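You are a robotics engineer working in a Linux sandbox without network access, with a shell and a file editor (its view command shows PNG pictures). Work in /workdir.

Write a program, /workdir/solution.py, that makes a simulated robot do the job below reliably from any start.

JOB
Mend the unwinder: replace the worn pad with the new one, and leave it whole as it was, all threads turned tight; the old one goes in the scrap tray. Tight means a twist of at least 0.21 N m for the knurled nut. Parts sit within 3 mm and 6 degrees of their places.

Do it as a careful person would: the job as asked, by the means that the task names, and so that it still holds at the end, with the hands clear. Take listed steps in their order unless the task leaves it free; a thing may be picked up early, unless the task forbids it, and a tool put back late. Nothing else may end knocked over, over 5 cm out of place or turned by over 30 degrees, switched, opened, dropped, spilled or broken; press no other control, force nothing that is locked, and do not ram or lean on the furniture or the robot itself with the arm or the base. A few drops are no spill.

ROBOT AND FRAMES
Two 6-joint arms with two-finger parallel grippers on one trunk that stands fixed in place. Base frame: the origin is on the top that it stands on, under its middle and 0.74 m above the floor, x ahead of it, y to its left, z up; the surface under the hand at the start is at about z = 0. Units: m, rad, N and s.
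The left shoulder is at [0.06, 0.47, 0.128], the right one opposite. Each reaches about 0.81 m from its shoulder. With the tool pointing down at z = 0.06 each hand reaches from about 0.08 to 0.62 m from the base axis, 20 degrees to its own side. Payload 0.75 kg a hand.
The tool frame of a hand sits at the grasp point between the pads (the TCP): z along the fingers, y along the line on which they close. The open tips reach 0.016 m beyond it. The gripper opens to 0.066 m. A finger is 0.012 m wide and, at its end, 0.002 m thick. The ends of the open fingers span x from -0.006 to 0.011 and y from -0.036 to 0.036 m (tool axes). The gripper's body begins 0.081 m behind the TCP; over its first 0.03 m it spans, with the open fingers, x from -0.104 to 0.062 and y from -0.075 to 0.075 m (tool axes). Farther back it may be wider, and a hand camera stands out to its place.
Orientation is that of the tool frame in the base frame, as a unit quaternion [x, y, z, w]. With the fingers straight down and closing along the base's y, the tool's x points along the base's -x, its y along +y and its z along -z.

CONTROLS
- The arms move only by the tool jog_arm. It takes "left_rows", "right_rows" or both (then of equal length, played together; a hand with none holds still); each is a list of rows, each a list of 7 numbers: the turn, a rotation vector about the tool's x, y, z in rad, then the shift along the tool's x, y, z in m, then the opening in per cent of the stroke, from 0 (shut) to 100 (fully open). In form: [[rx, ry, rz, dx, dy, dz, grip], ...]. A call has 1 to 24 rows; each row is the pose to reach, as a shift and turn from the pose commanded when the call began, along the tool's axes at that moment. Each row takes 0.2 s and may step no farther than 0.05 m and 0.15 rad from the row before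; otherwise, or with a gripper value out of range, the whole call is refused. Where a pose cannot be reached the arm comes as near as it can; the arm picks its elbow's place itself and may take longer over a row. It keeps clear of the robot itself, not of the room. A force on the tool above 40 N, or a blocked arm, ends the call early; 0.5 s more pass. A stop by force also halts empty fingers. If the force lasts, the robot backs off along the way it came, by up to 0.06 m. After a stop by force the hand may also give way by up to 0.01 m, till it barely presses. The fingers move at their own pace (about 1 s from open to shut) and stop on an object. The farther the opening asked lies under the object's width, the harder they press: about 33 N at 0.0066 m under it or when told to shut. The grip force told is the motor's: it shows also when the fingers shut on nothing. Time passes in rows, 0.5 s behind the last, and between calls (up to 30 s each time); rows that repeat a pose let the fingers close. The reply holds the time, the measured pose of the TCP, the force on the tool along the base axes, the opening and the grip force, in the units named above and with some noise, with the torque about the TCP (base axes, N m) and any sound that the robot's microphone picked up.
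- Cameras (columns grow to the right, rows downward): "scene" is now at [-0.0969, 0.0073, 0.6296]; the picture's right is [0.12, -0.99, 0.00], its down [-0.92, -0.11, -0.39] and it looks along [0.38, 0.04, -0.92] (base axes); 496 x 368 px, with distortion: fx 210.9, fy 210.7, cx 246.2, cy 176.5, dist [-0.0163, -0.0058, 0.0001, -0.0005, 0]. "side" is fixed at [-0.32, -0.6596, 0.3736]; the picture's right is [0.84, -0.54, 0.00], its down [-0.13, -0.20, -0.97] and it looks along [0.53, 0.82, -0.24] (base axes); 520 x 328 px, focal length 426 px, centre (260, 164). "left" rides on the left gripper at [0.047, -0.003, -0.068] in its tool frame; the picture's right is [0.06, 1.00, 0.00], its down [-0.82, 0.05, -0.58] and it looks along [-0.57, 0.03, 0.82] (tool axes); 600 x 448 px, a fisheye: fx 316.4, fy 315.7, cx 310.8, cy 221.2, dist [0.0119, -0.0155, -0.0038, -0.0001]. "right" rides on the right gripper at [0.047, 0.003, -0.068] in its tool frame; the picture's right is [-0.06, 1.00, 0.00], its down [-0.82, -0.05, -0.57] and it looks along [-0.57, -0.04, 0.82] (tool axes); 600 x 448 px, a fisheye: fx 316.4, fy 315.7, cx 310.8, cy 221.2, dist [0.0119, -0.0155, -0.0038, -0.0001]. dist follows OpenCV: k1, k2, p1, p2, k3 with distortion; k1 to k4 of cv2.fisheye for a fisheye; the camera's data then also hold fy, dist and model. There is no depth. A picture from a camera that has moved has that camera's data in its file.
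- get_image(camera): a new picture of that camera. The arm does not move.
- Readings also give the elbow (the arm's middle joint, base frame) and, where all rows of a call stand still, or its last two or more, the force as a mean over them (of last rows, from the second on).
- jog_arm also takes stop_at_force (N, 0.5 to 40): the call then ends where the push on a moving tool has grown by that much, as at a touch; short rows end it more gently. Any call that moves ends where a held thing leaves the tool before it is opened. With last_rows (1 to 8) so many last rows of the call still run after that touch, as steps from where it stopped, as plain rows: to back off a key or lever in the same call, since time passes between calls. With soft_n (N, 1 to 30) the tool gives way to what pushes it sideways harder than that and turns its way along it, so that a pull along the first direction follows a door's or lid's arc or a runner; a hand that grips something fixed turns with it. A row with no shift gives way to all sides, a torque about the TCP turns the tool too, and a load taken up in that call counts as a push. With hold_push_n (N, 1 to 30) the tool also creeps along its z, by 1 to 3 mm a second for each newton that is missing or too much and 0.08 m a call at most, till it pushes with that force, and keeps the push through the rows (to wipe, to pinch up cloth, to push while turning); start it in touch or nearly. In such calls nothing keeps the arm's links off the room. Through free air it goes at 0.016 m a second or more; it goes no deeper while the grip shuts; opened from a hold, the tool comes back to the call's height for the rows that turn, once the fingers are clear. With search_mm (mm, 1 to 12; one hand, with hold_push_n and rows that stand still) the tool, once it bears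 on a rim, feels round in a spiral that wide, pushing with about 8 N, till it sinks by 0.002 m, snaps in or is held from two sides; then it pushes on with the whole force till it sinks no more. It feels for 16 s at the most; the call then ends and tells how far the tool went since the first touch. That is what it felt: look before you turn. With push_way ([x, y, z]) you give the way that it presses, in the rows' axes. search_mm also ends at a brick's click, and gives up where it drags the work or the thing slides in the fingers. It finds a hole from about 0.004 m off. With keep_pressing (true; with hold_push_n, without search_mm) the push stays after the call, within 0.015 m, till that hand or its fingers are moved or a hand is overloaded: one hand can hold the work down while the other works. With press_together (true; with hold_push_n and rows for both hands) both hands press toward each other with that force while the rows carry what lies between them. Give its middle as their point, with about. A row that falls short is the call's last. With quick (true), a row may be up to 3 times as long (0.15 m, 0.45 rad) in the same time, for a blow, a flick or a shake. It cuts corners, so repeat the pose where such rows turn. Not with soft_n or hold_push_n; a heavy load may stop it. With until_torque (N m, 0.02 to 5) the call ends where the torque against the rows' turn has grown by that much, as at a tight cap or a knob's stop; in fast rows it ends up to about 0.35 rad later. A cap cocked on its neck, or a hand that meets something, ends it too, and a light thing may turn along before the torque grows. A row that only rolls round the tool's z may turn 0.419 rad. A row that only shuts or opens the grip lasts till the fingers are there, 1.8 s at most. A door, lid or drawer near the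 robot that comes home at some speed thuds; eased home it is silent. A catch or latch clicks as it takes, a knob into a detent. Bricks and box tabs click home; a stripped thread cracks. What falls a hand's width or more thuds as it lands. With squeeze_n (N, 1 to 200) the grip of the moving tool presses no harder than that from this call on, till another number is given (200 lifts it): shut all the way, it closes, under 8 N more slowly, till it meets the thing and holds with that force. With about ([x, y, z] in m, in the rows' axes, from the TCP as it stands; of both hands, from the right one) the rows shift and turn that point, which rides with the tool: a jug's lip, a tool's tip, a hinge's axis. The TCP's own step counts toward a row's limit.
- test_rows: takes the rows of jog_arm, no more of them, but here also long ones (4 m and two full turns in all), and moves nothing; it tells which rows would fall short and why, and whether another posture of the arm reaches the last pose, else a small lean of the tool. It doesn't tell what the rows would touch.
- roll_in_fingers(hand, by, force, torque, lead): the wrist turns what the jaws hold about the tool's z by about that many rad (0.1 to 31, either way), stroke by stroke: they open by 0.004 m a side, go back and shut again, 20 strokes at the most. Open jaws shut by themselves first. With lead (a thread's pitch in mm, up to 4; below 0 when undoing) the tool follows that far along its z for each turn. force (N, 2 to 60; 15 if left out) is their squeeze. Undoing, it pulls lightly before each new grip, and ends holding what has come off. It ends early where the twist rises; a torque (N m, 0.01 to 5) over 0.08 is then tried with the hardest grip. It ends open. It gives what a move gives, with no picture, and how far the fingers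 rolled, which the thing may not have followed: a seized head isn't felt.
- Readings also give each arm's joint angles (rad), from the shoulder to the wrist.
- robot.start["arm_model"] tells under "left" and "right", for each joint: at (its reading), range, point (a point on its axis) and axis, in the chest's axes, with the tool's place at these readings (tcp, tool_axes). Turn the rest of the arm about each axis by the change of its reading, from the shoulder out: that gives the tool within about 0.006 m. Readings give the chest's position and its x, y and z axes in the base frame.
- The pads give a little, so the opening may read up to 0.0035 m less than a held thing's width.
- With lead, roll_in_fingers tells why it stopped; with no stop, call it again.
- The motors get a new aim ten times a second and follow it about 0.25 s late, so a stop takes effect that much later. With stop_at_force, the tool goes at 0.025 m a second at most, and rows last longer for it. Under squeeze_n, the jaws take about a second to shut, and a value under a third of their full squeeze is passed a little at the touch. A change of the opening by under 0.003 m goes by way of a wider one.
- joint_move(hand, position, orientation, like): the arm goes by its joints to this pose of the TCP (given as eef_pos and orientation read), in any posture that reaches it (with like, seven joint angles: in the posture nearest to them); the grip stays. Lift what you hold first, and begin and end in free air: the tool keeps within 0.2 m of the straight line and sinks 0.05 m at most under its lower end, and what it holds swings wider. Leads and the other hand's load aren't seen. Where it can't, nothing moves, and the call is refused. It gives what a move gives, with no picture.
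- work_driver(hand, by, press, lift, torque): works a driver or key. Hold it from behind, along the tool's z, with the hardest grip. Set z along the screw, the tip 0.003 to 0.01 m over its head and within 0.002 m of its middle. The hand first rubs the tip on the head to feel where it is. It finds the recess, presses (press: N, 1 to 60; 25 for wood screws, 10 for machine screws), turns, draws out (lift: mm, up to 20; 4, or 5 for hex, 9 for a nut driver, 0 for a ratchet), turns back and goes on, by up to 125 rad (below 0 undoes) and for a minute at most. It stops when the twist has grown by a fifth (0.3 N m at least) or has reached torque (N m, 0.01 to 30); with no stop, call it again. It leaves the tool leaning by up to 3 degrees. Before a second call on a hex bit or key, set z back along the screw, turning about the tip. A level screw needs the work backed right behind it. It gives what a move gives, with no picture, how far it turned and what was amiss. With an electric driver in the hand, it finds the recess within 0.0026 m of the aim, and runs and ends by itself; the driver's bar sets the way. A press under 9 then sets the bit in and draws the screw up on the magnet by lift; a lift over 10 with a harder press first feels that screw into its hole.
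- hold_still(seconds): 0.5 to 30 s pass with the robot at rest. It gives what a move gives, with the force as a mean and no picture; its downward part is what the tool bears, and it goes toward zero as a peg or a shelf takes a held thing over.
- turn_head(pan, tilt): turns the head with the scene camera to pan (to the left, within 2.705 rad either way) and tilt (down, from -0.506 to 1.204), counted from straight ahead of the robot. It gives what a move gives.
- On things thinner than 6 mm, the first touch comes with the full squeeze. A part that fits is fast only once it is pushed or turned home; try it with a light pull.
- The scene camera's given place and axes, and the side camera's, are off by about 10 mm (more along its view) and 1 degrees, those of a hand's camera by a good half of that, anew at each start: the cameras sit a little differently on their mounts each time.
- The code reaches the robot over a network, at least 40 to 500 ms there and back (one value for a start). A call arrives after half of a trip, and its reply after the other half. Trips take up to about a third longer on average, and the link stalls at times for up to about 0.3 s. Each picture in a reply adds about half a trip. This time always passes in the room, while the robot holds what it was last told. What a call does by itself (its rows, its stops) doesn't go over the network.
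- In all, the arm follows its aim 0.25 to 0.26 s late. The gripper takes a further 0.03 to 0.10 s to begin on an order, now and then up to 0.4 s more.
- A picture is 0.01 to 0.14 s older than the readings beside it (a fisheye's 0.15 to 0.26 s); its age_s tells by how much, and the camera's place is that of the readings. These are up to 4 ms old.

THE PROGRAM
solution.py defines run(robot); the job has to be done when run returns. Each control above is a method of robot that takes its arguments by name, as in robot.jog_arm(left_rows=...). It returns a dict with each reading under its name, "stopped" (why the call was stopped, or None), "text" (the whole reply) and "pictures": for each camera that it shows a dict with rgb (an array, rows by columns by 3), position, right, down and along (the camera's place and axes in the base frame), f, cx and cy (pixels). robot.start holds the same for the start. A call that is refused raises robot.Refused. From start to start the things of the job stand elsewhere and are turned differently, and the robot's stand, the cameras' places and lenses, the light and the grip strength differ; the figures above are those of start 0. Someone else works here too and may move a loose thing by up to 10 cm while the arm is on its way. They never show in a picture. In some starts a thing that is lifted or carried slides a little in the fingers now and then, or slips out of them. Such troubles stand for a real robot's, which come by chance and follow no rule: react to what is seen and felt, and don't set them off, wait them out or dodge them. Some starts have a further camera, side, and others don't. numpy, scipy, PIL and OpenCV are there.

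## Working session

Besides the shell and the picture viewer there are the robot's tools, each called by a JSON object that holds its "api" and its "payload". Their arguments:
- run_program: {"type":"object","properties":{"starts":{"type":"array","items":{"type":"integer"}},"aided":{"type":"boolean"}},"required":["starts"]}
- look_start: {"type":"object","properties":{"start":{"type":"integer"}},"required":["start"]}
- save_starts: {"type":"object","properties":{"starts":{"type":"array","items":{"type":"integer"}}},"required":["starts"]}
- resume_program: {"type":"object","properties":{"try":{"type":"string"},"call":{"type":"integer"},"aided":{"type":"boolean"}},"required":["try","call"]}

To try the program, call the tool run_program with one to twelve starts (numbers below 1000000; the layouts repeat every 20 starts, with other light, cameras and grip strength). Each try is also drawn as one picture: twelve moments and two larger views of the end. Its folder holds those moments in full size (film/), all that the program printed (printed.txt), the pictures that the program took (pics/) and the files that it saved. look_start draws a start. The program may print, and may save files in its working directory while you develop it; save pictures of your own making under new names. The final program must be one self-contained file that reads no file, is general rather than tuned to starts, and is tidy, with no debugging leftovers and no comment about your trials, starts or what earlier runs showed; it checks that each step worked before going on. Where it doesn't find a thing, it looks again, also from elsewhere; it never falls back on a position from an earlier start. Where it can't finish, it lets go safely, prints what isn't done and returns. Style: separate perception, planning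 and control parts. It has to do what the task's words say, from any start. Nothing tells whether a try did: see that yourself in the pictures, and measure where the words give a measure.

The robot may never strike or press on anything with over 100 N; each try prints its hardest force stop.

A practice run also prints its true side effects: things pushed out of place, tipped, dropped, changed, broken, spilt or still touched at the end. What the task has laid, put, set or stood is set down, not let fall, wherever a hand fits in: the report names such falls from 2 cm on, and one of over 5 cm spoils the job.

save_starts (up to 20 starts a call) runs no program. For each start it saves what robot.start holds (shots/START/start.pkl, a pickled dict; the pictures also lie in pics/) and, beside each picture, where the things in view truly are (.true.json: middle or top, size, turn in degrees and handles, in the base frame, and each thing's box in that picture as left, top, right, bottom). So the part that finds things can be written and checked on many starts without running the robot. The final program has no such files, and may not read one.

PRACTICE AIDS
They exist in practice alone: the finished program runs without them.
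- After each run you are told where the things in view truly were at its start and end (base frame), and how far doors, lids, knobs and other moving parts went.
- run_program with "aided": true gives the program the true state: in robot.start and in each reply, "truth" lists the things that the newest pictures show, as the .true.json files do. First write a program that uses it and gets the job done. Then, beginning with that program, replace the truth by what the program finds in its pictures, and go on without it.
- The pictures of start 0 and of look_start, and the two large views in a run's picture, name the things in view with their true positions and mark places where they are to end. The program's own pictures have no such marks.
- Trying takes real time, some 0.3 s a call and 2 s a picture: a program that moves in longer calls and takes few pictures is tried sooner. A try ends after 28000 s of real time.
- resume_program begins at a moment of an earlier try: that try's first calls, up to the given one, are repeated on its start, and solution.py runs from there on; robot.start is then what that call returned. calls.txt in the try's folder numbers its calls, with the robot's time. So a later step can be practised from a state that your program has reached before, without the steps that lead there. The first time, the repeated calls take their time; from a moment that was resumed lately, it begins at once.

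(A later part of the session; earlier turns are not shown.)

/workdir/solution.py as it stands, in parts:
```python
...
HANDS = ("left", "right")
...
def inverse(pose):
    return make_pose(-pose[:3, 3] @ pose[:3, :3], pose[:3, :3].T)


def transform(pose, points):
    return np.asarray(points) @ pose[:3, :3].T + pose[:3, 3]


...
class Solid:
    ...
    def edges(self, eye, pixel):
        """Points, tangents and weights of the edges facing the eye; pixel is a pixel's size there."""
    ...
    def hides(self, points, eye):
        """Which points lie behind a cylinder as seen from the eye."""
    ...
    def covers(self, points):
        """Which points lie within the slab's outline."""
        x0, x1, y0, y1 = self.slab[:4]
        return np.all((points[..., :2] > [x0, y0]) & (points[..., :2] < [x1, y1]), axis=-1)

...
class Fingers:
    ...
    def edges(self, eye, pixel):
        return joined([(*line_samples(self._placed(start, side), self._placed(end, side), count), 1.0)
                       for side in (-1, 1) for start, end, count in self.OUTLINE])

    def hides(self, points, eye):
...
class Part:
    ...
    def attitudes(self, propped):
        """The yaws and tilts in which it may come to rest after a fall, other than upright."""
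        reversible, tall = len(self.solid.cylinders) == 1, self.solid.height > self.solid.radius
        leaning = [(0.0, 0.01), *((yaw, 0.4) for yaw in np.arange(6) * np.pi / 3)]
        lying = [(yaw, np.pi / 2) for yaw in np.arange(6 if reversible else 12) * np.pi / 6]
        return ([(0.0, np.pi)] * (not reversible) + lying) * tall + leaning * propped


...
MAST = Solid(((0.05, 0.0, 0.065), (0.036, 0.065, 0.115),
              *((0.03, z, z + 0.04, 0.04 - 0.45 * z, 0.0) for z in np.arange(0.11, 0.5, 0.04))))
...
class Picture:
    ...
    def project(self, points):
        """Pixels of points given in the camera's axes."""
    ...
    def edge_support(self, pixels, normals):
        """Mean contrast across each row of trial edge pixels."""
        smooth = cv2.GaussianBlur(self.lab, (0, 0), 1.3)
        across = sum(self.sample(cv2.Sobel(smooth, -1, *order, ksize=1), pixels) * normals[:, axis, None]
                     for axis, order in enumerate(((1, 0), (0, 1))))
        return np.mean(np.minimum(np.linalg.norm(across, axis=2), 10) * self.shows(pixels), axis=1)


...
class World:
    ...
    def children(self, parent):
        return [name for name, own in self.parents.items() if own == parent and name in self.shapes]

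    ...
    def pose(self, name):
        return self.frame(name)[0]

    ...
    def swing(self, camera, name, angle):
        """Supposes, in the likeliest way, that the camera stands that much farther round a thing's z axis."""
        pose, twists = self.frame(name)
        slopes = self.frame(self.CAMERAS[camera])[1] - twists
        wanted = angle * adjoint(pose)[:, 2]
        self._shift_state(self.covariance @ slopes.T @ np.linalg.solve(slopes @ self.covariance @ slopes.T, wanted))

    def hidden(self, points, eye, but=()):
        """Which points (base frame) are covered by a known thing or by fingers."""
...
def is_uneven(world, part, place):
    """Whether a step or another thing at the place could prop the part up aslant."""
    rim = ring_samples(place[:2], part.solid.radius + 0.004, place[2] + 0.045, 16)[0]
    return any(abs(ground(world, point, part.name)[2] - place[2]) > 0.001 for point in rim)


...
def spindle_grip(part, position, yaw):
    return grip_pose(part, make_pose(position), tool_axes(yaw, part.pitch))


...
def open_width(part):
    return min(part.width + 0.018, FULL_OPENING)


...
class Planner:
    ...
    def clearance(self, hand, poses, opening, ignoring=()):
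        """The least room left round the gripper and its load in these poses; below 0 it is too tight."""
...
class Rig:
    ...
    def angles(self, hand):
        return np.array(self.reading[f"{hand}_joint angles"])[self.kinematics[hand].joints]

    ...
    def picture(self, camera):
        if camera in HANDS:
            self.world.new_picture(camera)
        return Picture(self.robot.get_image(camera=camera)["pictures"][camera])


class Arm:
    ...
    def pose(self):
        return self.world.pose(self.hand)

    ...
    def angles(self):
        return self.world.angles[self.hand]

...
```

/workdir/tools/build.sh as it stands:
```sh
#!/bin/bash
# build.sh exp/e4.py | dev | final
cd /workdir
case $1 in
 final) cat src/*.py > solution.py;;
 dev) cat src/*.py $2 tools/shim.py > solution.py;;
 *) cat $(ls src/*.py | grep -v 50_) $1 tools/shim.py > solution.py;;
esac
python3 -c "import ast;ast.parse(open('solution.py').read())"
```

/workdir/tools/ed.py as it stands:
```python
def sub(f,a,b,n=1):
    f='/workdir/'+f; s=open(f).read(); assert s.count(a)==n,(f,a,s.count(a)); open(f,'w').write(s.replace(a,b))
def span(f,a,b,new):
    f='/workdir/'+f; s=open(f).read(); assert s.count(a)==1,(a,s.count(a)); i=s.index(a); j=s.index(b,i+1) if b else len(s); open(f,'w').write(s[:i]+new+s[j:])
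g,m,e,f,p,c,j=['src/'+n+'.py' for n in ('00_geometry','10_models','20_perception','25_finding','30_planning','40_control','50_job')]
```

```bash
cd /workdir && cp -r src src_v23 && tools/build.sh final && cat src/00_geometry.py src/20_perception.py && sed -n 52,200p src/40_control.py
```

```text
"""Replace the brake pad of the sticker unwinder.

The nut, sleeve, flange, roll and platter come off the spindle and are set down
on the table, the worn pad goes into the scrap tray, and the stack is rebuilt on
the new pad.  The arms' readings are some degrees off, so every pose is taken
from pictures: models of the things are fitted to the edges seen, and one filter
keeps the poses of the things, the cameras and the arms consistent.

Parts of this file: geometry, models, perception, planning, control, the job.
Units are m, rad, N and s; poses are 4 x 4 matrices in the base frame.
"""
from contextlib import suppress
from dataclasses import dataclass
from functools import partial

import cv2
import numpy as np
from scipy import ndimage
from scipy.spatial import ConvexHull, cKDTree

HANDS = ("left", "right")
UP = np.array([0.0, 0.0, 1.0])
FULL_OPENING = 0.066


def other(hand):
    return HANDS[1 - HANDS.index(hand)]


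class Failure(Exception):
    """A step of the job could not be done."""


class Mishap(Failure):
    """A step went wrong in a way that another try may put right."""


# ============================================================== geometry

def turn(vector):
    return cv2.Rodrigues(np.asarray(vector, float))[0]


def turn_vector(axes):
    spin = 0.5 * np.array([axes[2, 1] - axes[1, 2], axes[0, 2] - axes[2, 0], axes[1, 0] - axes[0, 1]])
    sine = np.linalg.norm(spin)
    angle = np.arctan2(sine, 0.5 * (np.trace(axes) - 1))
    if angle > 3.0:
        return cv2.Rodrigues(np.ascontiguousarray(axes))[0].ravel()
    return spin * angle / max(sine, 1e-12)


def make_pose(position=(0, 0, 0), axes=np.eye(3)):
    left, _, right = np.linalg.svd(axes)
    pose = np.eye(4)
    pose[:3, :3], pose[:3, 3] = left @ right, position
    return pose


def inverse(pose):
    return make_pose(-pose[:3, 3] @ pose[:3, :3], pose[:3, :3].T)


def transform(pose, points):
    return np.asarray(points) @ pose[:3, :3].T + pose[:3, 3]


def shifted(pose, shift):
    return make_pose(pose[:3, 3] + shift, pose[:3, :3])


def raised(pose, height):
    return shifted(pose, height * UP)


def between(start, end, share):
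    spin = turn_vector(end[:3, :3] @ start[:3, :3].T)
    return make_pose(start[:3, 3] + share * (end[:3, 3] - start[:3, 3]), turn(share * spin) @ start[:3, :3])


def gap(start, end):
    """Distance and angle between two poses."""
    return (np.linalg.norm(end[:3, 3] - start[:3, 3]),
            np.linalg.norm(turn_vector(end[:3, :3] @ start[:3, :3].T)))


def adjoint(pose):
    """Maps a twist (turn, shift) in the pose's own axes to one about the base origin."""
    axes = pose[:3, :3]
    return np.block([[axes, np.zeros((3, 3))], [np.cross(pose[:3, 3], axes.T).T, axes]])


def wrapped(angle):
    return (angle + np.pi) % (2 * np.pi) - np.pi


def heading(yaw):
    return np.array([np.cos(yaw), np.sin(yaw), 0.0])


def bearing(start, end):
    return np.arctan2(end[1] - start[1], end[0] - start[0])


def tool_axes(yaw, pitch=0.0):
    """Fingers down, camera behind them as seen along yaw; pitch leans the fingers forward."""
    return turn(yaw * UP) @ turn([0, np.pi - pitch, 0])


def tool_yaw(pose):
    return np.arctan2(-pose[0, 1], pose[1, 1])


def lean(pose):
    """Angle between a pose's z axis and the vertical."""
    return np.arccos(np.clip(pose[2, 2], -1, 1))


class Kinematics:
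    """The six turning joints of one arm."""

    def __init__(self, model, chest):
        self.joints = [j for j, (low, high) in enumerate(model["range"]) if high > low]
        axes = np.array(model["axis"])[self.joints] @ chest[:3, :3].T
        self.axes = axes / np.linalg.norm(axes, axis=1, keepdims=True)
        self.points = transform(chest, np.array(model["point"])[self.joints])
        self.zero = np.array(model["at"])[self.joints]
        self.limits = np.array(model["range"])[self.joints]
        self.home = chest @ make_pose(model["tcp"], np.array(model["tool_axes"]).T)
        self.shoulder = self.points[1]
        self.senses = np.sign([self.axes[0] @ UP, -self.axes[5] @ self.home[:3, 2]])  # of waist and roll, seen from above

    def forward(self, angles):
        """The tool's pose, and each joint's twist about the base origin as columns."""
        moved, axes, points = np.eye(4), [], []
        for axis, point, angle in zip(self.axes, self.points, angles - self.zero):
            axes.append(moved[:3, :3] @ axis)
            points.append(transform(moved, point))
            step = np.eye(4)
            step[:3, :3] = turn(axis * angle)
            step[:3, 3] = point - step[:3, :3] @ point
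            moved = moved @ step
        return moved @ self.home, np.vstack([np.transpose(axes), np.cross(points, axes).T])

    def solve(self, pose, seed=None):
        """Joint angles near the seed (or with the elbow up) that give the pose, or None."""
        swing = bearing(self.shoulder, pose[:3, 3])
        waist, roll = self.senses * [swing, wrapped(tool_yaw(pose) - swing)]
        angles = np.array([waist, 0.2, 1.5, 0.0, 1.2, roll] if seed is None else seed)
        for _ in range(40):
            now, twists = self.forward(angles)
            error = np.r_[0.2 * turn_vector(pose[:3, :3] @ now[:3, :3].T), pose[:3, 3] - now[:3, 3]]
            if np.abs(error).max() < 2e-5:
                inside = (angles > self.limits[:, 0] + 0.03) & (angles < self.limits[:, 1] - 0.03)
                return angles if inside.all() else None
            slope = np.vstack([0.2 * twists[:3], twists[3:] + np.cross(twists[:3].T, now[:3, 3]).T])
            step = np.linalg.solve(slope.T @ slope + 1e-5 * np.eye(6), slope.T @ error)
            angles += step / max(1.0, np.abs(step).max() / 0.3)
        return None


# ============================================================ perception

class Picture:
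    """One picture with its lens."""

    def __init__(self, shot):
        self.rgb = np.ascontiguousarray(shot["rgb"])
        self.lab = cv2.GaussianBlur(cv2.cvtColor(self.rgb.astype(np.float32) / 255, cv2.COLOR_RGB2Lab), (0, 0), 0.6)
        self.tones = np.log(self.rgb.astype(np.float32) + 6) @ np.float32([[1 / 3, 1, 0], [1 / 3, -1, 1], [1 / 3, 0, -1]])
        self.focal = np.array([shot["f"], shot.get("fy", shot["f"])])
        self.centre = np.array([shot["cx"], shot["cy"]])
        self.size = np.array(self.rgb.shape[1::-1])
        self.fisheye = shot.get("model") == "fisheye"
        self.dist = np.array(shot.get("dist", np.zeros(5)), float)
        self.told_pose = make_pose(shot["position"], np.transpose([shot["right"], shot["down"], shot["along"]]))

    def project(self, points):
        """Pixels of points given in the camera's axes."""
        flat, depth = points[..., :2], points[..., 2:]
        if self.fisheye:
            away = np.linalg.norm(flat, axis=-1, keepdims=True) + 1e-12
            angle = np.minimum(np.arctan2(away, depth), 1.3)
            return self.centre + self.focal * flat / away * angle * np.polyval([*self.dist[::-1], 1], angle ** 2)
        k1, k2, p1, p2, k3 = self.dist
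        flat = flat / np.maximum(depth, 1e-3)
        square = np.minimum(np.sum(flat ** 2, axis=-1, keepdims=True), 3.0)
        bent = flat * (np.polyval([k3, k2, k1, 1], square) + 2 * (flat @ [[p2], [p1]])) + square * [p2, p1]
        return self.centre + self.focal * bent

    def shows(self, pixels):
        inside = np.all((pixels > 4) & (pixels < self.size - 5), axis=-1)
        if self.fisheye:
            inside &= np.linalg.norm(pixels - self.centre, axis=-1) < 0.98 * self.focal[0]
        return inside

    def sample(self, image, pixels):
        return cv2.remap(image, pixels.astype(np.float32), None, cv2.INTER_LINEAR, borderMode=cv2.BORDER_REPLICATE)

    def nearest_edges(self, pixels, normals, spread):
        """Offset along each normal of the likeliest edge, and that edge's contrast."""
        steps = np.arange(-2 * int(2.5 * spread + 2), 2 * int(2.5 * spread + 2) + 1) / 2
        lines = pixels[:, None] + steps[:, None] * normals[:, None]
        along = (normals[:, ::-1] * [-1, 1])[:, None]
        colours = sum(self.sample(self.lab, lines + side * along) for side in (-1.2, 0, 1.2)) / 3
        contrast = np.linalg.norm(colours[:, 2:] - colours[:, :-2], axis=2)
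        before, here, after, steps = contrast[:, :-2], contrast[:, 1:-1], contrast[:, 2:], steps[2:-2]
        merit = ((here >= before) & (here > after)) * np.minimum(here, 25) * np.exp(-0.5 * (steps / spread) ** 2)
        best = np.arange(len(pixels)), merit.argmax(axis=1)
        bend = np.minimum(before[best] - 2 * here[best] + after[best], -1e-6)
        finer = np.clip(0.25 * (before[best] - after[best]) / bend, -0.25, 0.25)
        return steps[best[1]] + finer, here[best] * (merit[best] > 0)

    def edge_support(self, pixels, normals):
        """Mean contrast across each row of trial edge pixels."""
        smooth = cv2.GaussianBlur(self.lab, (0, 0), 1.3)
        across = sum(self.sample(cv2.Sobel(smooth, -1, *order, ksize=1), pixels) * normals[:, axis, None]
                     for axis, order in enumerate(((1, 0), (0, 1))))
        return np.mean(np.minimum(np.linalg.norm(across, axis=2), 10) * self.shows(pixels), axis=1)


@dataclass
class Edges:
    """Model edges as one camera should see them."""
    points: np.ndarray   # in the camera's axes
    pixels: np.ndarray
    normals: np.ndarray  # in the picture
    weights: np.ndarray
    slopes: np.ndarray   # pixels along the normal for each entry of the state
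    sway: np.ndarray     # shift of their middle, in the camera's axes, for each entry of the state


class World:
    """Where everything is believed to be, with one covariance over all of it.

    A hand's state is the offsets of its joints from their readings; any other
    frame's state is a small twist of its pose relative to its parent.
    """

    CAMERAS = {"left": "left camera", "right": "right camera", "scene": "scene camera"}
    EDGE_NOISE = 1.5  # pixels; neighbouring samples share their errors

    def __init__(self, kinematics, angles):
        self.kinematics = kinematics
        self.angles = dict(angles)
        self.offsets = {hand: np.zeros(6) for hand in HANDS}
        self.shapes = {"unwinder": UNWINDER, "tray": TRAY, **{name: part.solid for name, part in PARTS.items()}}
        self.parents, self.locals, self.last_seen = {}, {}, {}
        names = [*HANDS, *self.CAMERAS.values(), *self.shapes]
        self.slots = {name: slice(6 * index, 6 * index + 6) for index, name in enumerate(names)}
        self.covariance = np.zeros((6 * len(names),) * 2)
        for hand in HANDS:
            tool, twists = kinematics[hand].forward(self.angles[hand])
            at_tcp = np.linalg.solve(adjoint(tool), twists)[3:]
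            self.covariance[self.slots[hand], self.slots[hand]] = np.linalg.inv(
                np.eye(6) / 0.05 ** 2 + at_tcp.T @ at_tcp / 0.007 ** 2)

    def put(self, name, parent, local, turn_doubt, shift_doubt):
        """Sets a frame's pose anew, with standard deviations along its own axes."""
        self.parents[name], self.locals[name] = parent, local
        self.covariance[self.slots[name]] = self.covariance[:, self.slots[name]] = 0
        self.doubt(name, np.r_[np.broadcast_to(turn_doubt, 3), np.broadcast_to(shift_doubt, 3)])

    def forget(self, name):
        if name in self.locals:
            self.last_seen[name] = self.position(name)
            del self.parents[name], self.locals[name]

    def doubt(self, name, deviations):
        self.covariance[self.slots[name], self.slots[name]] += np.diag(np.square(deviations))

    def doubt_level(self, name, deviations):
        """Like doubt, with the deviations along the base's axes."""
        spread = np.kron(np.eye(2), self.pose(name)[:3, :3].T) * deviations
        self.covariance[self.slots[name], self.slots[name]] += spread @ spread.T

    def read_arm(self, hand, angles, opening):
        """Takes new readings; a joint that has moved may have crossed its play or bent otherwise."""
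        travel = np.abs(angles - self.angles[hand])
        self.doubt(hand, 0.0002 + np.minimum(travel, 0.0025) + 0.008 * np.sqrt(travel))
        self.angles[hand], self.shapes[hand] = angles, Fingers(opening)

    def new_picture(self, hand):
        """No two pictures agree fully with the models, however still the hand has stood."""
        self.doubt(hand, np.full(6, 0.002))

    def children(self, parent):
        return [name for name, own in self.parents.items() if own == parent and name in self.shapes]

    def resting(self):
        """The known things that are in no hand."""
        return self.children(None) + self.children("unwinder")

    def frame(self, name):
        """A frame's pose, and its twist about the base origin for each entry of the state."""
        twists = np.zeros((6, len(self.covariance)))
        if name is None:
            return np.eye(4), twists
        if name in HANDS:
            pose, twists[:, self.slots[name]] = self.kinematics[name].forward(self.angles[name] + self.offsets[name])
            return pose, twists
        parent, twists = self.frame(self.parents[name])
        pose = parent @ self.locals[name]
        twists[:, self.slots[name]] = adjoint(pose)
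        return pose, twists

    def pose(self, name):
        return self.frame(name)[0]

    def position(self, name):
        return self.pose(name)[:3, 3]

    def state(self):
        return dict(self.offsets), dict(self.locals), dict(self.parents), self.covariance.copy()

    def restore(self, state):
        self.offsets, self.locals, self.parents = (dict(entry) for entry in state[:3])
        self.covariance = state[3].copy()

    def _shift_state(self, step):
        for hand in HANDS:
            self.offsets[hand] = self.offsets[hand] + step[self.slots[hand]]
        for name, local in self.locals.items():
            twist = step[self.slots[name]]
            self.locals[name] = local @ make_pose(twist[3:], turn(twist[:3]))

    def sight(self, camera, name, local, seen):
        """Takes in that a point of a thing shows where the camera would now see the point seen."""
        (eye, eye_twists), (pose, twists) = self.frame(self.CAMERAS[camera]), self.frame(name)
        point, twists = transform(pose, local), twists - eye_twists
        across = np.linalg.svd([seen - eye[:3, 3]])[2][1:]
        slopes = across @ (twists[3:] + np.cross(twists[:3].T, point).T)
        gain = self.covariance @ slopes.T @ np.linalg.inv(slopes @ self.covariance @ slopes.T + 0.004 ** 2 * np.eye(2))
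        self._shift_state(gain @ across @ (seen - point))
        self.covariance = self.covariance - gain @ slopes @ self.covariance

    def swing(self, camera, name, angle):
        """Supposes, in the likeliest way, that the camera stands that much farther round a thing's z axis."""
        pose, twists = self.frame(name)
        slopes = self.frame(self.CAMERAS[camera])[1] - twists
        wanted = angle * adjoint(pose)[:, 2]
        self._shift_state(self.covariance @ slopes.T @ np.linalg.solve(slopes @ self.covariance @ slopes.T, wanted))

    def hidden(self, points, eye, but=()):
        """Which points (base frame) are covered by a known thing or by fingers."""
        hidden = np.zeros(len(points), bool)
        for name, shape in self.shapes.items():
            if name not in but and (name in HANDS or name in self.locals):
                back = inverse(self.pose(name))
                hidden |= shape.hides(transform(back, points), transform(back, eye))
        return hidden

    def edges(self, picture, camera, names):
        """The visible edges of the named things, or None where there are too few."""
        eye_pose, eye_twists = self.frame(self.CAMERAS[camera])
        eye, to_camera = eye_pose[:3, 3], inverse(eye_pose)
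        pieces, twists = [], []
        for name in names:
            pose, own_twists = self.frame(name)
            pixel = np.linalg.norm(pose[:3, 3] - eye) / picture.focal[0]
            points, tangents, weights = self.shapes[name].edges(transform(inverse(pose), eye), pixel)
            pieces.append((transform(pose, points), tangents @ pose[:3, :3].T, weights))
            twists.append(own_twists - eye_twists)
        owners = np.repeat(np.arange(len(names)), [len(piece[0]) for piece in pieces])
        points, tangents, weights = joined(pieces)
        seen = picture.shows(picture.project(transform(to_camera, points)))
        seen &= ~self.hidden(points, eye, but=set(names) & set(HANDS))
        if seen.sum() < 12:
            return None
        points, tangents, weights, twists = points[seen], tangents[seen], weights[seen], np.array(twists)[owners[seen]]
        local = transform(to_camera, points)
        pixels = picture.project(local)
        lens = np.stack([picture.project(local + 1e-5 * axis) - pixels for axis in eye_pose[:3, :3]], axis=2) / 1e-5
        normals = np.einsum("nij,nj->ni", lens, tangents)[:, ::-1] * [1, -1]
        normals /= np.linalg.norm(normals, axis=1, keepdims=True) + 1e-12
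        pull = np.einsum("ni,nij->nj", normals, lens)
        slopes = np.einsum("ni,nij->nj", np.c_[np.cross(points, pull), pull], twists)
        twist = twists.mean(axis=0)
        sway = to_camera[:3, :3] @ (twist[3:] + np.cross(twist[:3].T, points.mean(axis=0)).T)
        return Edges(local, pixels, normals, weights, slopes, sway)

    def _search(self, picture, edges):
        """Slides the edges over their likely range; gives the best offset of each along its normal."""
        variances, axes = np.linalg.eigh(edges.sway @ self.covariance @ edges.sway.T)
        deviations = np.sqrt(np.maximum(variances, 1e-12))
        every = max(1, len(edges.points) // 100)
        points, normals = edges.points[::every], edges.normals[::every]
        ranges = []
        for deviation, axis in zip(deviations, axes.T):
            moved = picture.project(points + deviation * axis) - edges.pixels[::every]
            count = int(min(3.2 * np.sqrt(np.mean(np.sum(moved * normals, axis=1) ** 2)) / 1.5, 14))
            ranges.append(np.linspace(-3.2, 3.2, 2 * count + 1) if count else np.zeros(1))
        grid = np.stack(np.meshgrid(*ranges), axis=-1).reshape(-1, 3)
        grid = grid[np.linalg.norm(grid, axis=1) < 3.9]
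        shifts = (grid * deviations) @ axes.T
        support = picture.edge_support(picture.project(points + shifts[:, None]), normals)
        best = shifts[np.argmax(support * (1 - 0.012 * np.sum(grid ** 2, axis=1)))]
        return np.sum((picture.project(edges.points + best) - edges.pixels) * edges.normals, axis=1)

    def _solve(self, edges, offsets, weights, spread, so_far):
        """One robust filter step; gives the change of the state and the new covariance."""
        slopes, step = edges.slopes, np.zeros(len(so_far))
        left = np.zeros(len(offsets)) if spread > 3 else offsets
        for _ in range(4):
            trust = weights / (1 + (2 * left / spread) ** 2) / max(self.EDGE_NOISE, 0.7 * spread) ** 2
            posterior = np.linalg.solve(np.eye(len(step)) + self.covariance @ (slopes.T * trust) @ slopes, self.covariance)
            step = posterior @ (slopes.T @ (trust * (offsets + slopes @ so_far))) - so_far
            left = offsets - slopes @ step
        return step, (posterior + posterior.T) / 2

    def fit(self, picture, camera, names, least=0.5):
        """Fits the named things to a picture.

        Gives the share of their edges that was found; under least, nothing is changed.
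        """
        before, so_far, share = self.state(), np.zeros(len(self.covariance)), 0.0
        for spread in (None, 3.5, 2.5, 1.8, 1.3, 1.0, 1.0):
            edges = self.edges(picture, camera, names)
            if edges is None:
                share = 0.0
                break
            if spread is None:
                step, posterior = self._solve(edges, self._search(picture, edges), edges.weights, 4.0, so_far)
            else:
                offsets, contrast = picture.nearest_edges(edges.pixels, edges.normals, spread)
                weights = edges.weights * np.clip((contrast - 1.5) / 8, 0, 1)
                step, posterior = self._solve(edges, offsets, weights, spread, so_far)
                share = np.average((np.abs(offsets) < 1.0) & (contrast > 3), weights=edges.weights)
            self._shift_state(step)
            so_far += step
        if share < least or share == 0:
            self.restore(before)
        else:
            self.covariance = posterior
            for name in {*HANDS, "scene camera"} - {camera, self.CAMERAS[camera]}:  # these followed to first order only
                self.doubt(name, np.full(6, 0.1 * np.linalg.norm(so_far[self.slots[name]])))
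        return share
    so each aim leads its joint by that band in the direction of travel.  Small
    errors are taken out by the wrist, whose joints stick least.
    """

    DEAD_BAND = np.array([0.0065, 0.011, 0.008, 0.004, 0.002, 0.005])
    JOINT_SETS = ([3, 4, 5], [2, 3, 4, 5], [0, 3, 4, 5], [0, 2, 3, 4, 5], [0, 1, 2, 3, 4, 5])

    def __init__(self, rig, hand):
        self.rig, self.hand, self.world = rig, hand, rig.world
        self.kinematics = rig.kinematics[hand]
        self.lead = np.zeros(6)
        self.width = FULL_OPENING  # as asked of the fingers

    @property
    def pose(self):
        return self.world.pose(self.hand)

    @property
    def angles(self):
        return self.world.angles[self.hand]

    @property
    def twist(self):
        """How far the wrist is rolled from its middle, anticlockwise seen from above."""
        return self.kinematics.senses[1] * self.angles[5]

    @property
    def opening(self):
        return self.rig.opening(self.hand)

    @property
    def torque(self):
        """The twist that the wrist's motor gives, clockwise seen from above."""
        return self.rig.reading[f"{self.hand}_moment"][2]

    @property
    def bears(self):
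        """Whether the hand presses down on something by more than the joints' friction could feign."""
        return self.rig.reading[f"{self.hand}_wrist_force"][2] > 8

    def holds(self, part):
        return self.width < part.width and abs(self.opening - part.width) < 0.005

    def route(self, goals, speed):
        """Joint readings, one set for each row, along straight lines through the goals."""
        offsets = self.world.offsets[self.hand]
        start, angles, path = self.pose, self.angles + offsets, []
        for goal in goals:
            distance, angle = gap(start, goal)
            count = int(np.ceil(max(distance, 0.33 * angle) / (speed * ROW_TIME) + 1e-6))
            for share in np.arange(1, count + 1) / count:
                angles = self.kinematics.solve(between(start, goal, share), angles)
                if angles is None:
                    raise Mishap(f"the {self.hand} hand cannot reach {np.round(goal[:3, 3], 3)}")
                path.append(angles - offsets)
            start = goal
        return path

    def move(self, *goals, speed=0.17, touching=False):
        """Goes through the goals; touching tells that something may hold the hand back."""
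        path, count = self.route(goals, speed), MOST_ROWS - 3
        for first in range(0, len(path), count):
            self._play(path[first:first + count], first + count >= len(path), touching)

    def settle(self, goal, point=(0, 0, 0), sideways=0.0007, upward=0.0015, tries=6):
        """Corrects a nearly reached goal in free air, above all at a point of the tool."""
        allowed = np.array([0.025, 0.025, 0.04, sideways, sideways, upward])
        owed = np.zeros(6)  # what was asked of joints that stuck
        if np.greater(gap(self.pose, goal), [0.015, 0.06]).any():
            self.move(goal, speed=0.04)
        for _ in range(tries):
            start = self.angles
            pose, twists = self.kinematics.forward(start + self.world.offsets[self.hand])
            here = transform(pose, point)
            error = np.r_[turn_vector(goal[:3, :3] @ pose[:3, :3].T), transform(goal, point) - here] / allowed
            if np.abs(error).max() < 1:
                return
            slopes = np.vstack([twists[:3], twists[3:] + np.cross(twists[:3].T, here).T]) / allowed[:, None]
            for joints in self.JOINT_SETS:
                step = np.zeros(6)
                step[joints] = 0.8 * np.linalg.lstsq(slopes[:, joints], error, rcond=None)[0]
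                if np.abs(error - slopes @ step / 0.8).max() < 0.8:
                    break
            step += np.clip(0.6 * owed, -0.004, 0.004) * (owed * step > 0)
            step /= max(1.0, np.abs(step).max() / 0.04)
            self._play([start + step], True, False)
            owed = step * (np.abs(self.angles - start) < 0.25 * np.abs(step))

    def _play(self, path, rest, touching):
        start = self.angles
        place, lead, aims = start, self.lead, []
        for angles in path:
            going = np.abs(angles - place) > 0.0007
            lead = np.where(going, np.sign(angles - place) * self.DEAD_BAND, lead)
            place = np.where(going, angles, place)
            aims.append(place + lead)
        slack = lead * rest * (place != start)  # taken back at the end, or the joints would creep on
        if rest:
            aims += [aims[-1], aims[-1], aims[-1] - slack]
        origin = inverse(self.kinematics.forward(start + self.lead)[0])
        steps = [origin @ self.kinematics.forward(aim)[0] for aim in aims]
        stopped = self._jog([[*turn_vector(step[:3, :3]), *step[:3, 3]] for step in steps])
        self.lead = np.zeros(6) if stopped else aims[-1] - self.angles
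        if stopped:
            raise Mishap(f"the {self.hand} hand was stopped ({stopped})")
        if rest and not touching:
            slid = np.clip(np.abs(self.angles - start) / 0.02, 0, 1) * (place != start)
            self.lead += slid * (lead - slack - self.lead)

    def _jog(self, rows, **options):
        """Plays rows; gives the reason if they were not played to their end."""
        rows = [[float(value) for value in (*row, 100 * self.width / FULL_OPENING)] for row in rows]
        reply = self.rig.call("jog_arm", self.hand, **{f"{self.hand}_rows": rows}, **options)
        return reply["stopped"] or ("out of reach" if "out of reach" in reply["text"] else None)

    def open_to(self, width):
        start, self.width = self.angles, width
        self._jog(np.zeros((3, 6)))
        self.lead = self.lead - (self.angles - start)

    def feel_down(self):
        """Presses lightly down and feels round in a small spiral, until what the hand holds sinks and bears again."""
        down = -self.pose[2, :3]
        if not self._jog(np.zeros((3, 6)), hold_push_n=4, search_mm=4, push_way=down.tolist()):
            self._jog(np.outer([0.001, 0.002, 0.002], np.r_[0, 0, 0, down]), stop_at_force=0.5)  # a stop takes the push off
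        self.lead = np.zeros(6)

    def roll(self, by, step=0.41, **until):
        """Turns the wrist alone, anticlockwise seen from above; tells whether an until_torque ended that early."""
        count = max(int(np.ceil(abs(by) / step)), 1)
        for first in range(0, count, MOST_ROWS - 1):
            start, angles = self.angles, by / count * np.arange(1, min(count - first + 1, MOST_ROWS))
            stopped = self._jog([[0, 0, -angle, 0, 0, 0] for angle in (*angles, angles[-1])], **until)
            asked = np.r_[np.zeros(5), self.kinematics.senses[1] * angles[-1]]
            self.lead = np.zeros(6) if stopped else self.lead + asked - (self.angles - start)
            if stopped and "torque grew" in stopped:
                return True
            if stopped:
                raise Mishap(f"the {self.hand} wrist was stopped ({stopped})")
        return False
```

```bash
cd /workdir && grep -n -i -E "truth|trace|debug|open\(|pickle|start [0-9]|trial|earlier|run [0-9]|print\(" solution.py; python3 -m pyflakes solution.py 2>&1 | head; awk '{ if (length($0) > 125) print FILENAME": "FNR": "length($0) }' solution.py; wc solution.py
```

```text
47:    angle = np.arctan2(sine, 0.5 * (np.trace(axes) - 1))
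441:        """Mean contrast across each row of trial edge pixels."""
772:            trials = np.array([transform(seen, points[plate] @ turn(angle * UP)) for angle in angles])
773:            world.swing(camera, "unwinder", angles[picture.edge_support(picture.project(trials), edges.normals[plate]).argmax()])
1823:        print(f"The nut is tight, at about {best:.2f} N m.")
1911:                print(f"Trying again: {mishap}.")
1937:        print("The unwinder is mended, and the worn pad is in the scrap tray.")
1940:        print(f"Stopped: {failure}. Not done: {'; '.join(step[0] for step in steps)}.")
python3.13: No module named pyflakes
solution.py: 773: 129
solution.py: 815: 131
solution.py: 834: 127
solution.py: 851: 133
solution.py: 936: 130
solution.py: 939: 129
solution.py: 1135: 130
 1940 10732 95613 solution.py
```

```bash
cd /workdir && cat src/*.py | cmp - solution.py && echo clean && ls runs | tail -3 && awk 'length($0) > 125 {print FNR": "$0}' solution.py
```

```text
clean
033_start239
033_start244
033_start247
773:             world.swing(camera, "unwinder", angles[picture.edge_support(picture.project(trials), edges.normals[plate]).argmax()])
815:     patches, count = ndimage.label(ndimage.binary_opening(ndimage.binary_fill_holes(ndimage.binary_closing(orange, iterations=2))))
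834:             if (on_table or place[2] > 0) and place[2] > level - 0.002 and not world.hidden(behind[None], eye, [part.name])[0]:
851:     fallen = [partial(guess, place, *attitude) for place in places[:3] for attitude in part.attitudes(is_uneven(world, part, place))]
936:         known = world.hidden(floor, eye, but=[*HANDS, *world.children("left"), *world.children("right")]) | MAST.hides(floor, eye)
939:                 known |= world.shapes[name].covers(transform(inverse(world.pose(name)), floor + (eye - floor) * height / eye[2]))
1135:         room = [min(self.clearance(hand, [spindle_grip(part, position, yaw)], open_width(part), ignoring), 0.006) for yaw in yaws]
```

```bash
cd /workdir && python3 - <<'E'
import sys; sys.path.insert(0,'tools')
from ed import *
sub(f,'''            world.swing(camera, "unwinder", angles[picture.edge_support(picture.project(trials), edges.normals[plate]).argmax()])
''','''            support = picture.edge_support(picture.project(swung), edges.normals[plate])
            world.swing(camera, "unwinder", angles[support.argmax()])
''')
sub(f,'trials = np.array([transform(seen','swung = np.array([transform(seen')
sub(f,'''    patches, count = ndimage.label(ndimage.binary_opening(ndimage.binary_fill_holes(ndimage.binary_closing(orange, iterations=2))))
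''','''    orange = ndimage.binary_fill_holes(ndimage.binary_closing(orange, iterations=2))
    patches, count = ndimage.label(ndimage.binary_opening(orange))
''')
sub(f,'''            if (on_table or place[2] > 0) and place[2] > level - 0.002 and not world.hidden(behind[None], eye, [part.name])[0]:
''','''            supported = (on_table or place[2] > 0) and place[2] > level - 0.002
            if supported and not world.hidden(behind[None], eye, [part.name])[0]:
''')
sub(f,'''    fallen = [partial(guess, place, *attitude) for place in places[:3] for attitude in part.attitudes(is_uneven(world, part, place))]
''','''    fallen = [partial(guess, place, *attitude) for place in places[:3]
              for attitude in part.attitudes(is_uneven(world, part, place))]
''')
sub(f,'''        known = world.hidden(floor, eye, but=[*HANDS, *world.children("left"), *world.children("right")]) | MAST.hides(floor, eye)
''','''        moving = [*HANDS, *world.children("left"), *world.children("right")]
        known = world.hidden(floor, eye, but=moving) | MAST.hides(floor, eye)
''')
sub(f,'''                known |= world.shapes[name].covers(transform(inverse(world.pose(name)), floor + (eye - floor) * height / eye[2]))
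''','''                level = floor + (eye - floor) * height / eye[2]
                known |= world.shapes[name].covers(transform(inverse(world.pose(name)), level))
''')
sub(p,'''        room = [min(self.clearance(hand, [spindle_grip(part, position, yaw)], open_width(part), ignoring), 0.006) for yaw in yaws]
        return yaws[np.argmax(room)]
''','''        room = [self.clearance(hand, [spindle_grip(part, position, yaw)], open_width(part), ignoring) for yaw in yaws]
        return yaws[np.argmax(np.minimum(room, 0.006))]
''')
sub(e,'Mean contrast across each row of trial edge pixels.','Mean contrast across each row of supposed edge pixels.')
E
tools/build.sh final; rm -rf src_v23; cp -r src src_v23; awk 'length($0) > 120 {print FNR": "length($0)}' solution.py | wc -l; OMP_NUM_THREADS=1 python3 tools/fake.py 0 3 4 | cut -c1-200
python3 - <<'E'
import ast,re,collections
s=open('/workdir/solution.py').read(); t=ast.parse(s)
names=[n.name for n in ast.walk(t) if isinstance(n,(ast.FunctionDef,ast.ClassDef))]
names+=[x.id for n in t.body if isinstance(n,ast.Assign) for tg in n.targets for x in ast.walk(tg) if isinstance(x,ast.Name)]
print('unused:',[n for n in names if len(re.findall(r'\b'+n+r'\b',s))<2])
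E
```

```text
18
0 l[28 35] l[ 5 20] l[38 35] l[30 45] l[43 49] T[0.0, 0.0]0/5.5/72.0 r[ 19 -21]14 l-57 l0 l0 * l0 l0 l0 3.2
3 r[ 25 -22] r[ 12 -23] r[ 36 -31] r[  5 -17] r[ 34 -45] T[8.0, -8.0]-34/0.6/7.1 r[ 22 -34] l-11 r0 r0 r0 r0 r0 1.8
4 l[20 11] l[38 20] l[28 20] l[44 26] l[13 20] T[0.0, 0.0]0/5.5/80.5 r[ 40 -22] l-17 l0 l0 l0 l0 l0 * 2.7
unused: []
```

{"api": "run_program", "payload": {"starts": [110,111,112,113,114,115,116,117,118,119], "aided": false}}

```text
start 110: the program ran to its end; ended at 1001 s after 496 calls; force stops 0; side effects: none; picture: runs/034_start110/film.png
truly, at the start (base frame, m): new pad middle [0.128, 0.22, 0.005], turned 93.0 degrees; spool platter middle [0.24, 0.05, 0.055], turned -90.0 degrees; sticker roll middle [0.24, 0.05, 0.06], turned -90.0 degrees; top flange middle [0.24, 0.05, 0.089], turned -90.0 degrees; spacer sleeve middle [0.24, 0.05, 0.108], turned -90.0 degrees; knurled nut middle [0.24, 0.05, 0.125], turned -90.0 degrees; pad tray top [0.29, -0.22, 0.004], turned -90.0 degrees; unwinder leaflet middle [0.495, 0.187, 0.133], turned -81.0 degrees; scrap tray middle [0.29, -0.22, 0.013], turned -90.0 degrees
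truly, at the end (base frame, m): new pad middle [0.24, 0.05, 0.031], turned 140.0 degrees; spool platter middle [0.24, 0.051, 0.055], turned -91.0 degrees; sticker roll middle [0.241, 0.051, 0.06], turned -89.0 degrees; top flange middle [0.24, 0.049, 0.089], turned -90.0 degrees; spacer sleeve middle [0.24, 0.05, 0.108], turned -90.0 degrees; knurled nut middle [0.24, 0.05, 0.125], turned 34.0 degrees; worn pad middle [0.291, -0.222, 0.009], turned -163.0 degrees; pad tray top [0.29, -0.22, 0.004], turned -90.0 degrees; scrap tray middle [0.29, -0.22, 0.013], turned -90.0 degrees
The nut is tight, at about 0.36 N m.
The unwinder is mended, and the worn pad is in the scrap tray.

start 111: the program ran to its end; ended at 955 s after 506 calls; force stops 0; side effects: none; picture: runs/034_start111/film.png
truly, at the start (base frame, m): new pad middle [0.095, 0.258, 0.005], turned 84.0 degrees; spool platter middle [0.14, 0.05, 0.055], turned -90.0 degrees; sticker roll middle [0.14, 0.05, 0.06], turned -90.0 degrees; top flange middle [0.14, 0.05, 0.089], turned -90.0 degrees; spacer sleeve middle [0.14, 0.05, 0.108], turned -90.0 degrees; knurled nut middle [0.14, 0.05, 0.125], turned -90.0 degrees; pad tray top [0.19, -0.22, 0.004], turned -90.0 degrees; unwinder leaflet middle [0.442, 0.175, 0.133], turned -96.0 degrees; scrap tray middle [0.19, -0.22, 0.013], turned -90.0 degrees
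truly, at the end (base frame, m): new pad middle [0.14, 0.049, 0.031], turned 152.0 degrees; spool platter middle [0.14, 0.05, 0.055], turned -85.0 degrees; sticker roll middle [0.139, 0.05, 0.06], turned -94.0 degrees; top flange middle [0.14, 0.049, 0.089], turned -88.0 degrees; spacer sleeve middle [0.14, 0.05, 0.108], turned -72.0 degrees; knurled nut middle [0.14, 0.05, 0.125], turned 5.0 degrees; worn pad middle [0.188, -0.223, 0.009], turned -165.0 degrees; pad tray top [0.19, -0.22, 0.004], turned -90.0 degrees; scrap tray middle [0.19, -0.22, 0.013], turned -90.0 degrees; unwinder leaflet middle [0.442, 0.175, 0.133], turned -96.0 degrees
The nut is tight, at about 0.36 N m.
The unwinder is mended, and the worn pad is in the scrap tray.

start 112: the program ran to its end; ended at 917 s after 518 calls; force stops 0; side effects: none; picture: runs/034_start112/film.png
truly, at the start (base frame, m): new pad middle [0.189, 0.237, 0.005], turned -89.0 degrees; spool platter middle [0.19, 0.0, 0.055], turned -90.0 degrees; sticker roll middle [0.19, 0.0, 0.06], turned -90.0 degrees; top flange middle [0.19, 0.0, 0.089], turned -90.0 degrees; spacer sleeve middle [0.19, 0.0, 0.108], turned -90.0 degrees; knurled nut middle [0.19, 0.0, 0.125], turned -90.0 degrees; pad tray top [0.24, -0.27, 0.004], turned -90.0 degrees; unwinder leaflet middle [0.481, 0.059, 0.133], turned -86.0 degrees; scrap tray middle [0.24, -0.27, 0.013], turned -90.0 degrees
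truly, at the end (base frame, m): new pad middle [0.19, -0.001, 0.031], turned -88.0 degrees; spool platter middle [0.19, 0.0, 0.055], turned -92.0 degrees; sticker roll middle [0.19, -0.002, 0.06], turned -89.0 degrees; top flange middle [0.19, 0.0, 0.089], turned -90.0 degrees; spacer sleeve middle [0.191, 0.0, 0.108], turned -90.0 degrees; knurled nut middle [0.19, 0.0, 0.125], turned 84.0 degrees; worn pad middle [0.242, -0.267, 0.009], turned -165.0 degrees; pad tray top [0.242, -0.269, 0.004], turned -90.0 degrees; scrap tray middle [0.242, -0.269, 0.013], turned -90.0 degrees
The nut is tight, at about 0.39 N m.
The unwinder is mended, and the worn pad is in the scrap tray.

start 113: the program ran to its end; ended at 877 s after 503 calls; force stops 0; side effects: none; picture: runs/034_start113/film.png
truly, at the start (base frame, m): new pad middle [0.033, 0.165, 0.005], turned 26.0 degrees; spool platter middle [0.24, 0.05, 0.055], turned -90.0 degrees; sticker roll middle [0.24, 0.05, 0.06], turned -90.0 degrees; top flange middle [0.24, 0.05, 0.089], turned -90.0 degrees; spacer sleeve middle [0.24, 0.05, 0.108], turned -90.0 degrees; knurled nut middle [0.24, 0.05, 0.125], turned -90.0 degrees; pad tray top [0.29, -0.22, 0.004], turned -90.0 degrees; unwinder leaflet middle [0.497, 0.151, 0.133], turned -106.0 degrees; scrap tray middle [0.29, -0.22, 0.013], turned -90.0 degrees
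truly, at the end (base frame, m): new pad middle [0.24, 0.05, 0.031], turned 68.0 degrees; spool platter middle [0.24, 0.05, 0.055], turned -90.0 degrees; sticker roll middle [0.241, 0.05, 0.06], turned -88.0 degrees; top flange middle [0.24, 0.05, 0.089], turned -91.0 degrees; spacer sleeve middle [0.24, 0.049, 0.108], turned -90.0 degrees; knurled nut middle [0.24, 0.05, 0.125], turned 32.0 degrees; worn pad middle [0.291, -0.218, 0.009], turned -163.0 degrees; pad tray top [0.29, -0.22, 0.004], turned -90.0 degrees; scrap tray middle [0.29, -0.22, 0.013], turned -90.0 degrees
The nut is tight, at about 0.40 N m.
The unwinder is mended, and the worn pad is in the scrap tray.

start 114: the program ran to its end; ended at 861 s after 511 calls; force stops 0; side effects: none; picture: runs/034_start114/film.png
truly, at the start (base frame, m): new pad middle [0.104, 0.179, 0.005], turned -51.0 degrees; spool platter middle [0.14, 0.05, 0.055], turned -90.0 degrees; sticker roll middle [0.14, 0.05, 0.06], turned -90.0 degrees; top flange middle [0.14, 0.05, 0.089], turned -90.0 degrees; spacer sleeve middle [0.14, 0.05, 0.108], turned -90.0 degrees; knurled nut middle [0.14, 0.05, 0.125], turned -90.0 degrees; pad tray top [0.19, -0.22, 0.004], turned -90.0 degrees; unwinder leaflet middle [0.355, 0.21, 0.133], turned -94.0 degrees; scrap tray middle [0.19, -0.22, 0.013], turned -90.0 degrees
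truly, at the end (base frame, m): new pad middle [0.14, 0.049, 0.031], turned -37.0 degrees; spool platter middle [0.14, 0.05, 0.055], turned -88.0 degrees; sticker roll middle [0.14, 0.05, 0.06], turned -92.0 degrees; top flange middle [0.14, 0.05, 0.089], turned -90.0 degrees; spacer sleeve middle [0.139, 0.05, 0.108], turned -90.0 degrees; knurled nut middle [0.14, 0.05, 0.125], turned 25.0 degrees; worn pad middle [0.192, -0.219, 0.009], turned -171.0 degrees; pad tray top [0.19, -0.22, 0.004], turned -90.0 degrees; unwinder leaflet middle [0.355, 0.21, 0.133], turned -94.0 degrees; scrap tray middle [0.19, -0.22, 0.013], turned -90.0 degrees
The nut is tight, at about 0.44 N m.
The unwinder is mended, and the worn pad is in the scrap tray.

start 115: the program ran to its end; ended at 887 s after 523 calls; force stops 0; side effects: none; picture: runs/034_start115/film.png
truly, at the start (base frame, m): new pad middle [0.282, 0.169, 0.005], turned 85.0 degrees; spool platter middle [0.34, 0.05, 0.055], turned -90.0 degrees; sticker roll middle [0.34, 0.05, 0.06], turned -90.0 degrees; top flange middle [0.34, 0.05, 0.089], turned -90.0 degrees; spacer sleeve middle [0.34, 0.05, 0.108], turned -90.0 degrees; knurled nut middle [0.34, 0.05, 0.125], turned -90.0 degrees; pad tray top [0.39, -0.22, 0.004], turned -90.0 degrees; scrap tray middle [0.39, -0.22, 0.013], turned -90.0 degrees; unwinder leaflet middle [0.605, 0.163, 0.133], turned -100.0 degrees
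truly, at the end (base frame, m): new pad middle [0.34, 0.049, 0.031], turned 48.0 degrees; spool platter middle [0.339, 0.05, 0.055], turned -91.0 degrees; sticker roll middle [0.34, 0.049, 0.06], turned -126.0 degrees; top flange middle [0.34, 0.05, 0.089], turned -91.0 degrees; spacer sleeve middle [0.34, 0.05, 0.108], turned -91.0 degrees; knurled nut middle [0.34, 0.05, 0.125], turned 16.0 degrees; worn pad middle [0.394, -0.218, 0.009], turned -152.0 degrees; pad tray top [0.391, -0.218, 0.004], turned -90.0 degrees; scrap tray middle [0.391, -0.218, 0.013], turned -90.0 degrees
Trying again: the left hand was stopped (stopped in row 16 (left hand): the held thing left the tool; the commanded pose is now the measured one).
Trying again: the left hand was stopped (stopped in row 22 (left hand): the held thing left the tool; the commanded pose is now the measured one).
The nut is tight, at about 0.38 N m.
The unwinder is mended, and the worn pad is in the scrap tray.

start 116: the program ran to its end; ended at 1007 s after 510 calls; force stops 0; side effects: none; picture: runs/034_start116/film.png
truly, at the start (base frame, m): new pad middle [0.175, 0.139, 0.005], turned -52.0 degrees; spool platter middle [0.34, 0.05, 0.055], turned -90.0 degrees; sticker roll middle [0.34, 0.05, 0.06], turned -90.0 degrees; top flange middle [0.34, 0.05, 0.089], turned -90.0 degrees; spacer sleeve middle [0.34, 0.05, 0.108], turned -90.0 degrees; knurled nut middle [0.34, 0.05, 0.125], turned -90.0 degrees; pad tray top [0.39, -0.22, 0.004], turned -90.0 degrees; unwinder leaflet middle [0.516, 0.122, 0.133], turned -94.0 degrees; scrap tray middle [0.39, -0.22, 0.013], turned -90.0 degrees
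truly, at the end (base frame, m): new pad middle [0.34, 0.049, 0.031], turned -34.0 degrees; spool platter middle [0.34, 0.05, 0.055], turned -92.0 degrees; sticker roll middle [0.341, 0.05, 0.06], turned -91.0 degrees; top flange middle [0.341, 0.05, 0.089], turned -91.0 degrees; spacer sleeve middle [0.34, 0.05, 0.108], turned -92.0 degrees; knurled nut middle [0.34, 0.05, 0.125], turned 15.0 degrees; worn pad middle [0.39, -0.219, 0.009], turned -153.0 degrees; pad tray top [0.39, -0.22, 0.004], turned -90.0 degrees; scrap tray middle [0.39, -0.22, 0.013], turned -90.0 degrees
Trying again: the sleeve does not sit in its place.
The nut is tight, at about 0.38 N m.
The unwinder is mended, and the worn pad is in the scrap tray.

start 117: the program ran to its end; ended at 985 s after 527 calls; force stops 0; side effects: none; picture: runs/034_start117/film.png
truly, at the start (base frame, m): new pad middle [0.152, 0.191, 0.005], turned 129.0 degrees; spool platter middle [0.14, 0.05, 0.055], turned -90.0 degrees; sticker roll middle [0.14, 0.05, 0.06], turned -90.0 degrees; top flange middle [0.14, 0.05, 0.089], turned -90.0 degrees; spacer sleeve middle [0.14, 0.05, 0.108], turned -90.0 degrees; knurled nut middle [0.14, 0.05, 0.125], turned -90.0 degrees; pad tray top [0.19, -0.22, 0.004], turned -90.0 degrees; unwinder leaflet middle [0.438, -0.024, 0.133], turned -80.0 degrees; scrap tray middle [0.19, -0.22, 0.013], turned -90.0 degrees
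truly, at the end (base frame, m): new pad middle [0.141, 0.05, 0.031], turned 132.0 degrees; spool platter middle [0.14, 0.049, 0.055], turned -87.0 degrees; sticker roll middle [0.14, 0.048, 0.06], turned -92.0 degrees; top flange middle [0.139, 0.05, 0.089], turned -89.0 degrees; spacer sleeve middle [0.14, 0.049, 0.108], turned -88.0 degrees; knurled nut middle [0.14, 0.05, 0.125], turned 15.0 degrees; worn pad middle [0.192, -0.22, 0.009], turned -169.0 degrees; pad tray top [0.19, -0.22, 0.004], turned -90.0 degrees; scrap tray middle [0.19, -0.22, 0.013], turned -90.0 degrees
The nut is tight, at about 0.34 N m.
The unwinder is mended, and the worn pad is in the scrap tray.

start 118: the program ran to its end; ended at 956 s after 491 calls; force stops 0; side effects: none; picture: runs/034_start118/film.png
truly, at the start (base frame, m): new pad middle [0.149, 0.061, 0.005], turned -139.0 degrees; spool platter middle [0.24, 0.05, 0.055], turned -90.0 degrees; sticker roll middle [0.24, 0.05, 0.06], turned -90.0 degrees; top flange middle [0.24, 0.05, 0.089], turned -90.0 degrees; spacer sleeve middle [0.24, 0.05, 0.108], turned -90.0 degrees; knurled nut middle [0.24, 0.05, 0.125], turned -90.0 degrees; pad tray top [0.29, -0.22, 0.004], turned -90.0 degrees; unwinder leaflet middle [0.489, 0.046, 0.133], turned -80.0 degrees; scrap tray middle [0.29, -0.22, 0.013], turned -90.0 degrees
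truly, at the end (base frame, m): new pad middle [0.24, 0.049, 0.031], turned -150.0 degrees; spool platter middle [0.24, 0.05, 0.055], turned -92.0 degrees; sticker roll middle [0.24, 0.049, 0.06], turned -89.0 degrees; top flange middle [0.24, 0.049, 0.089], turned -90.0 degrees; spacer sleeve middle [0.24, 0.049, 0.108], turned -92.0 degrees; knurled nut middle [0.24, 0.05, 0.125], turned 32.0 degrees; worn pad middle [0.294, -0.212, 0.009], turned -161.0 degrees; pad tray top [0.292, -0.213, 0.004], turned -90.0 degrees; scrap tray middle [0.292, -0.213, 0.013], turned -90.0 degrees
The nut is tight, at about 0.35 N m.
The unwinder is mended, and the worn pad is in the scrap tray.

start 119: the program ran to its end; ended at 1025 s after 569 calls; force stops 0; side effects: none; picture: runs/034_start119/film.png
truly, at the start (base frame, m): new pad middle [0.171, 0.131, 0.005], turned -106.0 degrees; spool platter middle [0.19, 0.0, 0.055], turned -90.0 degrees; sticker roll middle [0.19, 0.0, 0.06], turned -90.0 degrees; top flange middle [0.19, 0.0, 0.089], turned -90.0 degrees; spacer sleeve middle [0.19, 0.0, 0.108], turned -90.0 degrees; knurled nut middle [0.19, 0.0, 0.125], turned -90.0 degrees; pad tray top [0.24, -0.27, 0.004], turned -90.0 degrees; unwinder leaflet middle [0.474, 0.011, 0.133], turned -96.0 degrees; scrap tray middle [0.24, -0.27, 0.013], turned -90.0 degrees
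truly, at the end (base frame, m): new pad middle [0.19, 0.0, 0.031], turned -97.0 degrees; spool platter middle [0.19, 0.0, 0.055], turned 25.0 degrees; sticker roll middle [0.191, -0.001, 0.06], turned -90.0 degrees; top flange middle [0.19, -0.001, 0.089], turned -86.0 degrees; spacer sleeve middle [0.19, -0.001, 0.108], turned -65.0 degrees; knurled nut middle [0.19, 0.0, 0.125], turned 30.0 degrees; worn pad middle [0.241, -0.269, 0.009], turned -165.0 degrees; pad tray top [0.24, -0.27, 0.004], turned -90.0 degrees; scrap tray middle [0.24, -0.27, 0.013], turned -90.0 degrees
Trying again: the left hand was stopped (stopped in row 10 (left hand): the held thing left the tool; the commanded pose is now the measured one).
Trying again: the left hand was stopped (stopped in row 7 (left hand): the held thing left the tool; the commanded pose is now the measured one).
The nut is tight, at about 0.36 N m.
The unwinder is mended, and the worn pad is in the scrap tray.
```

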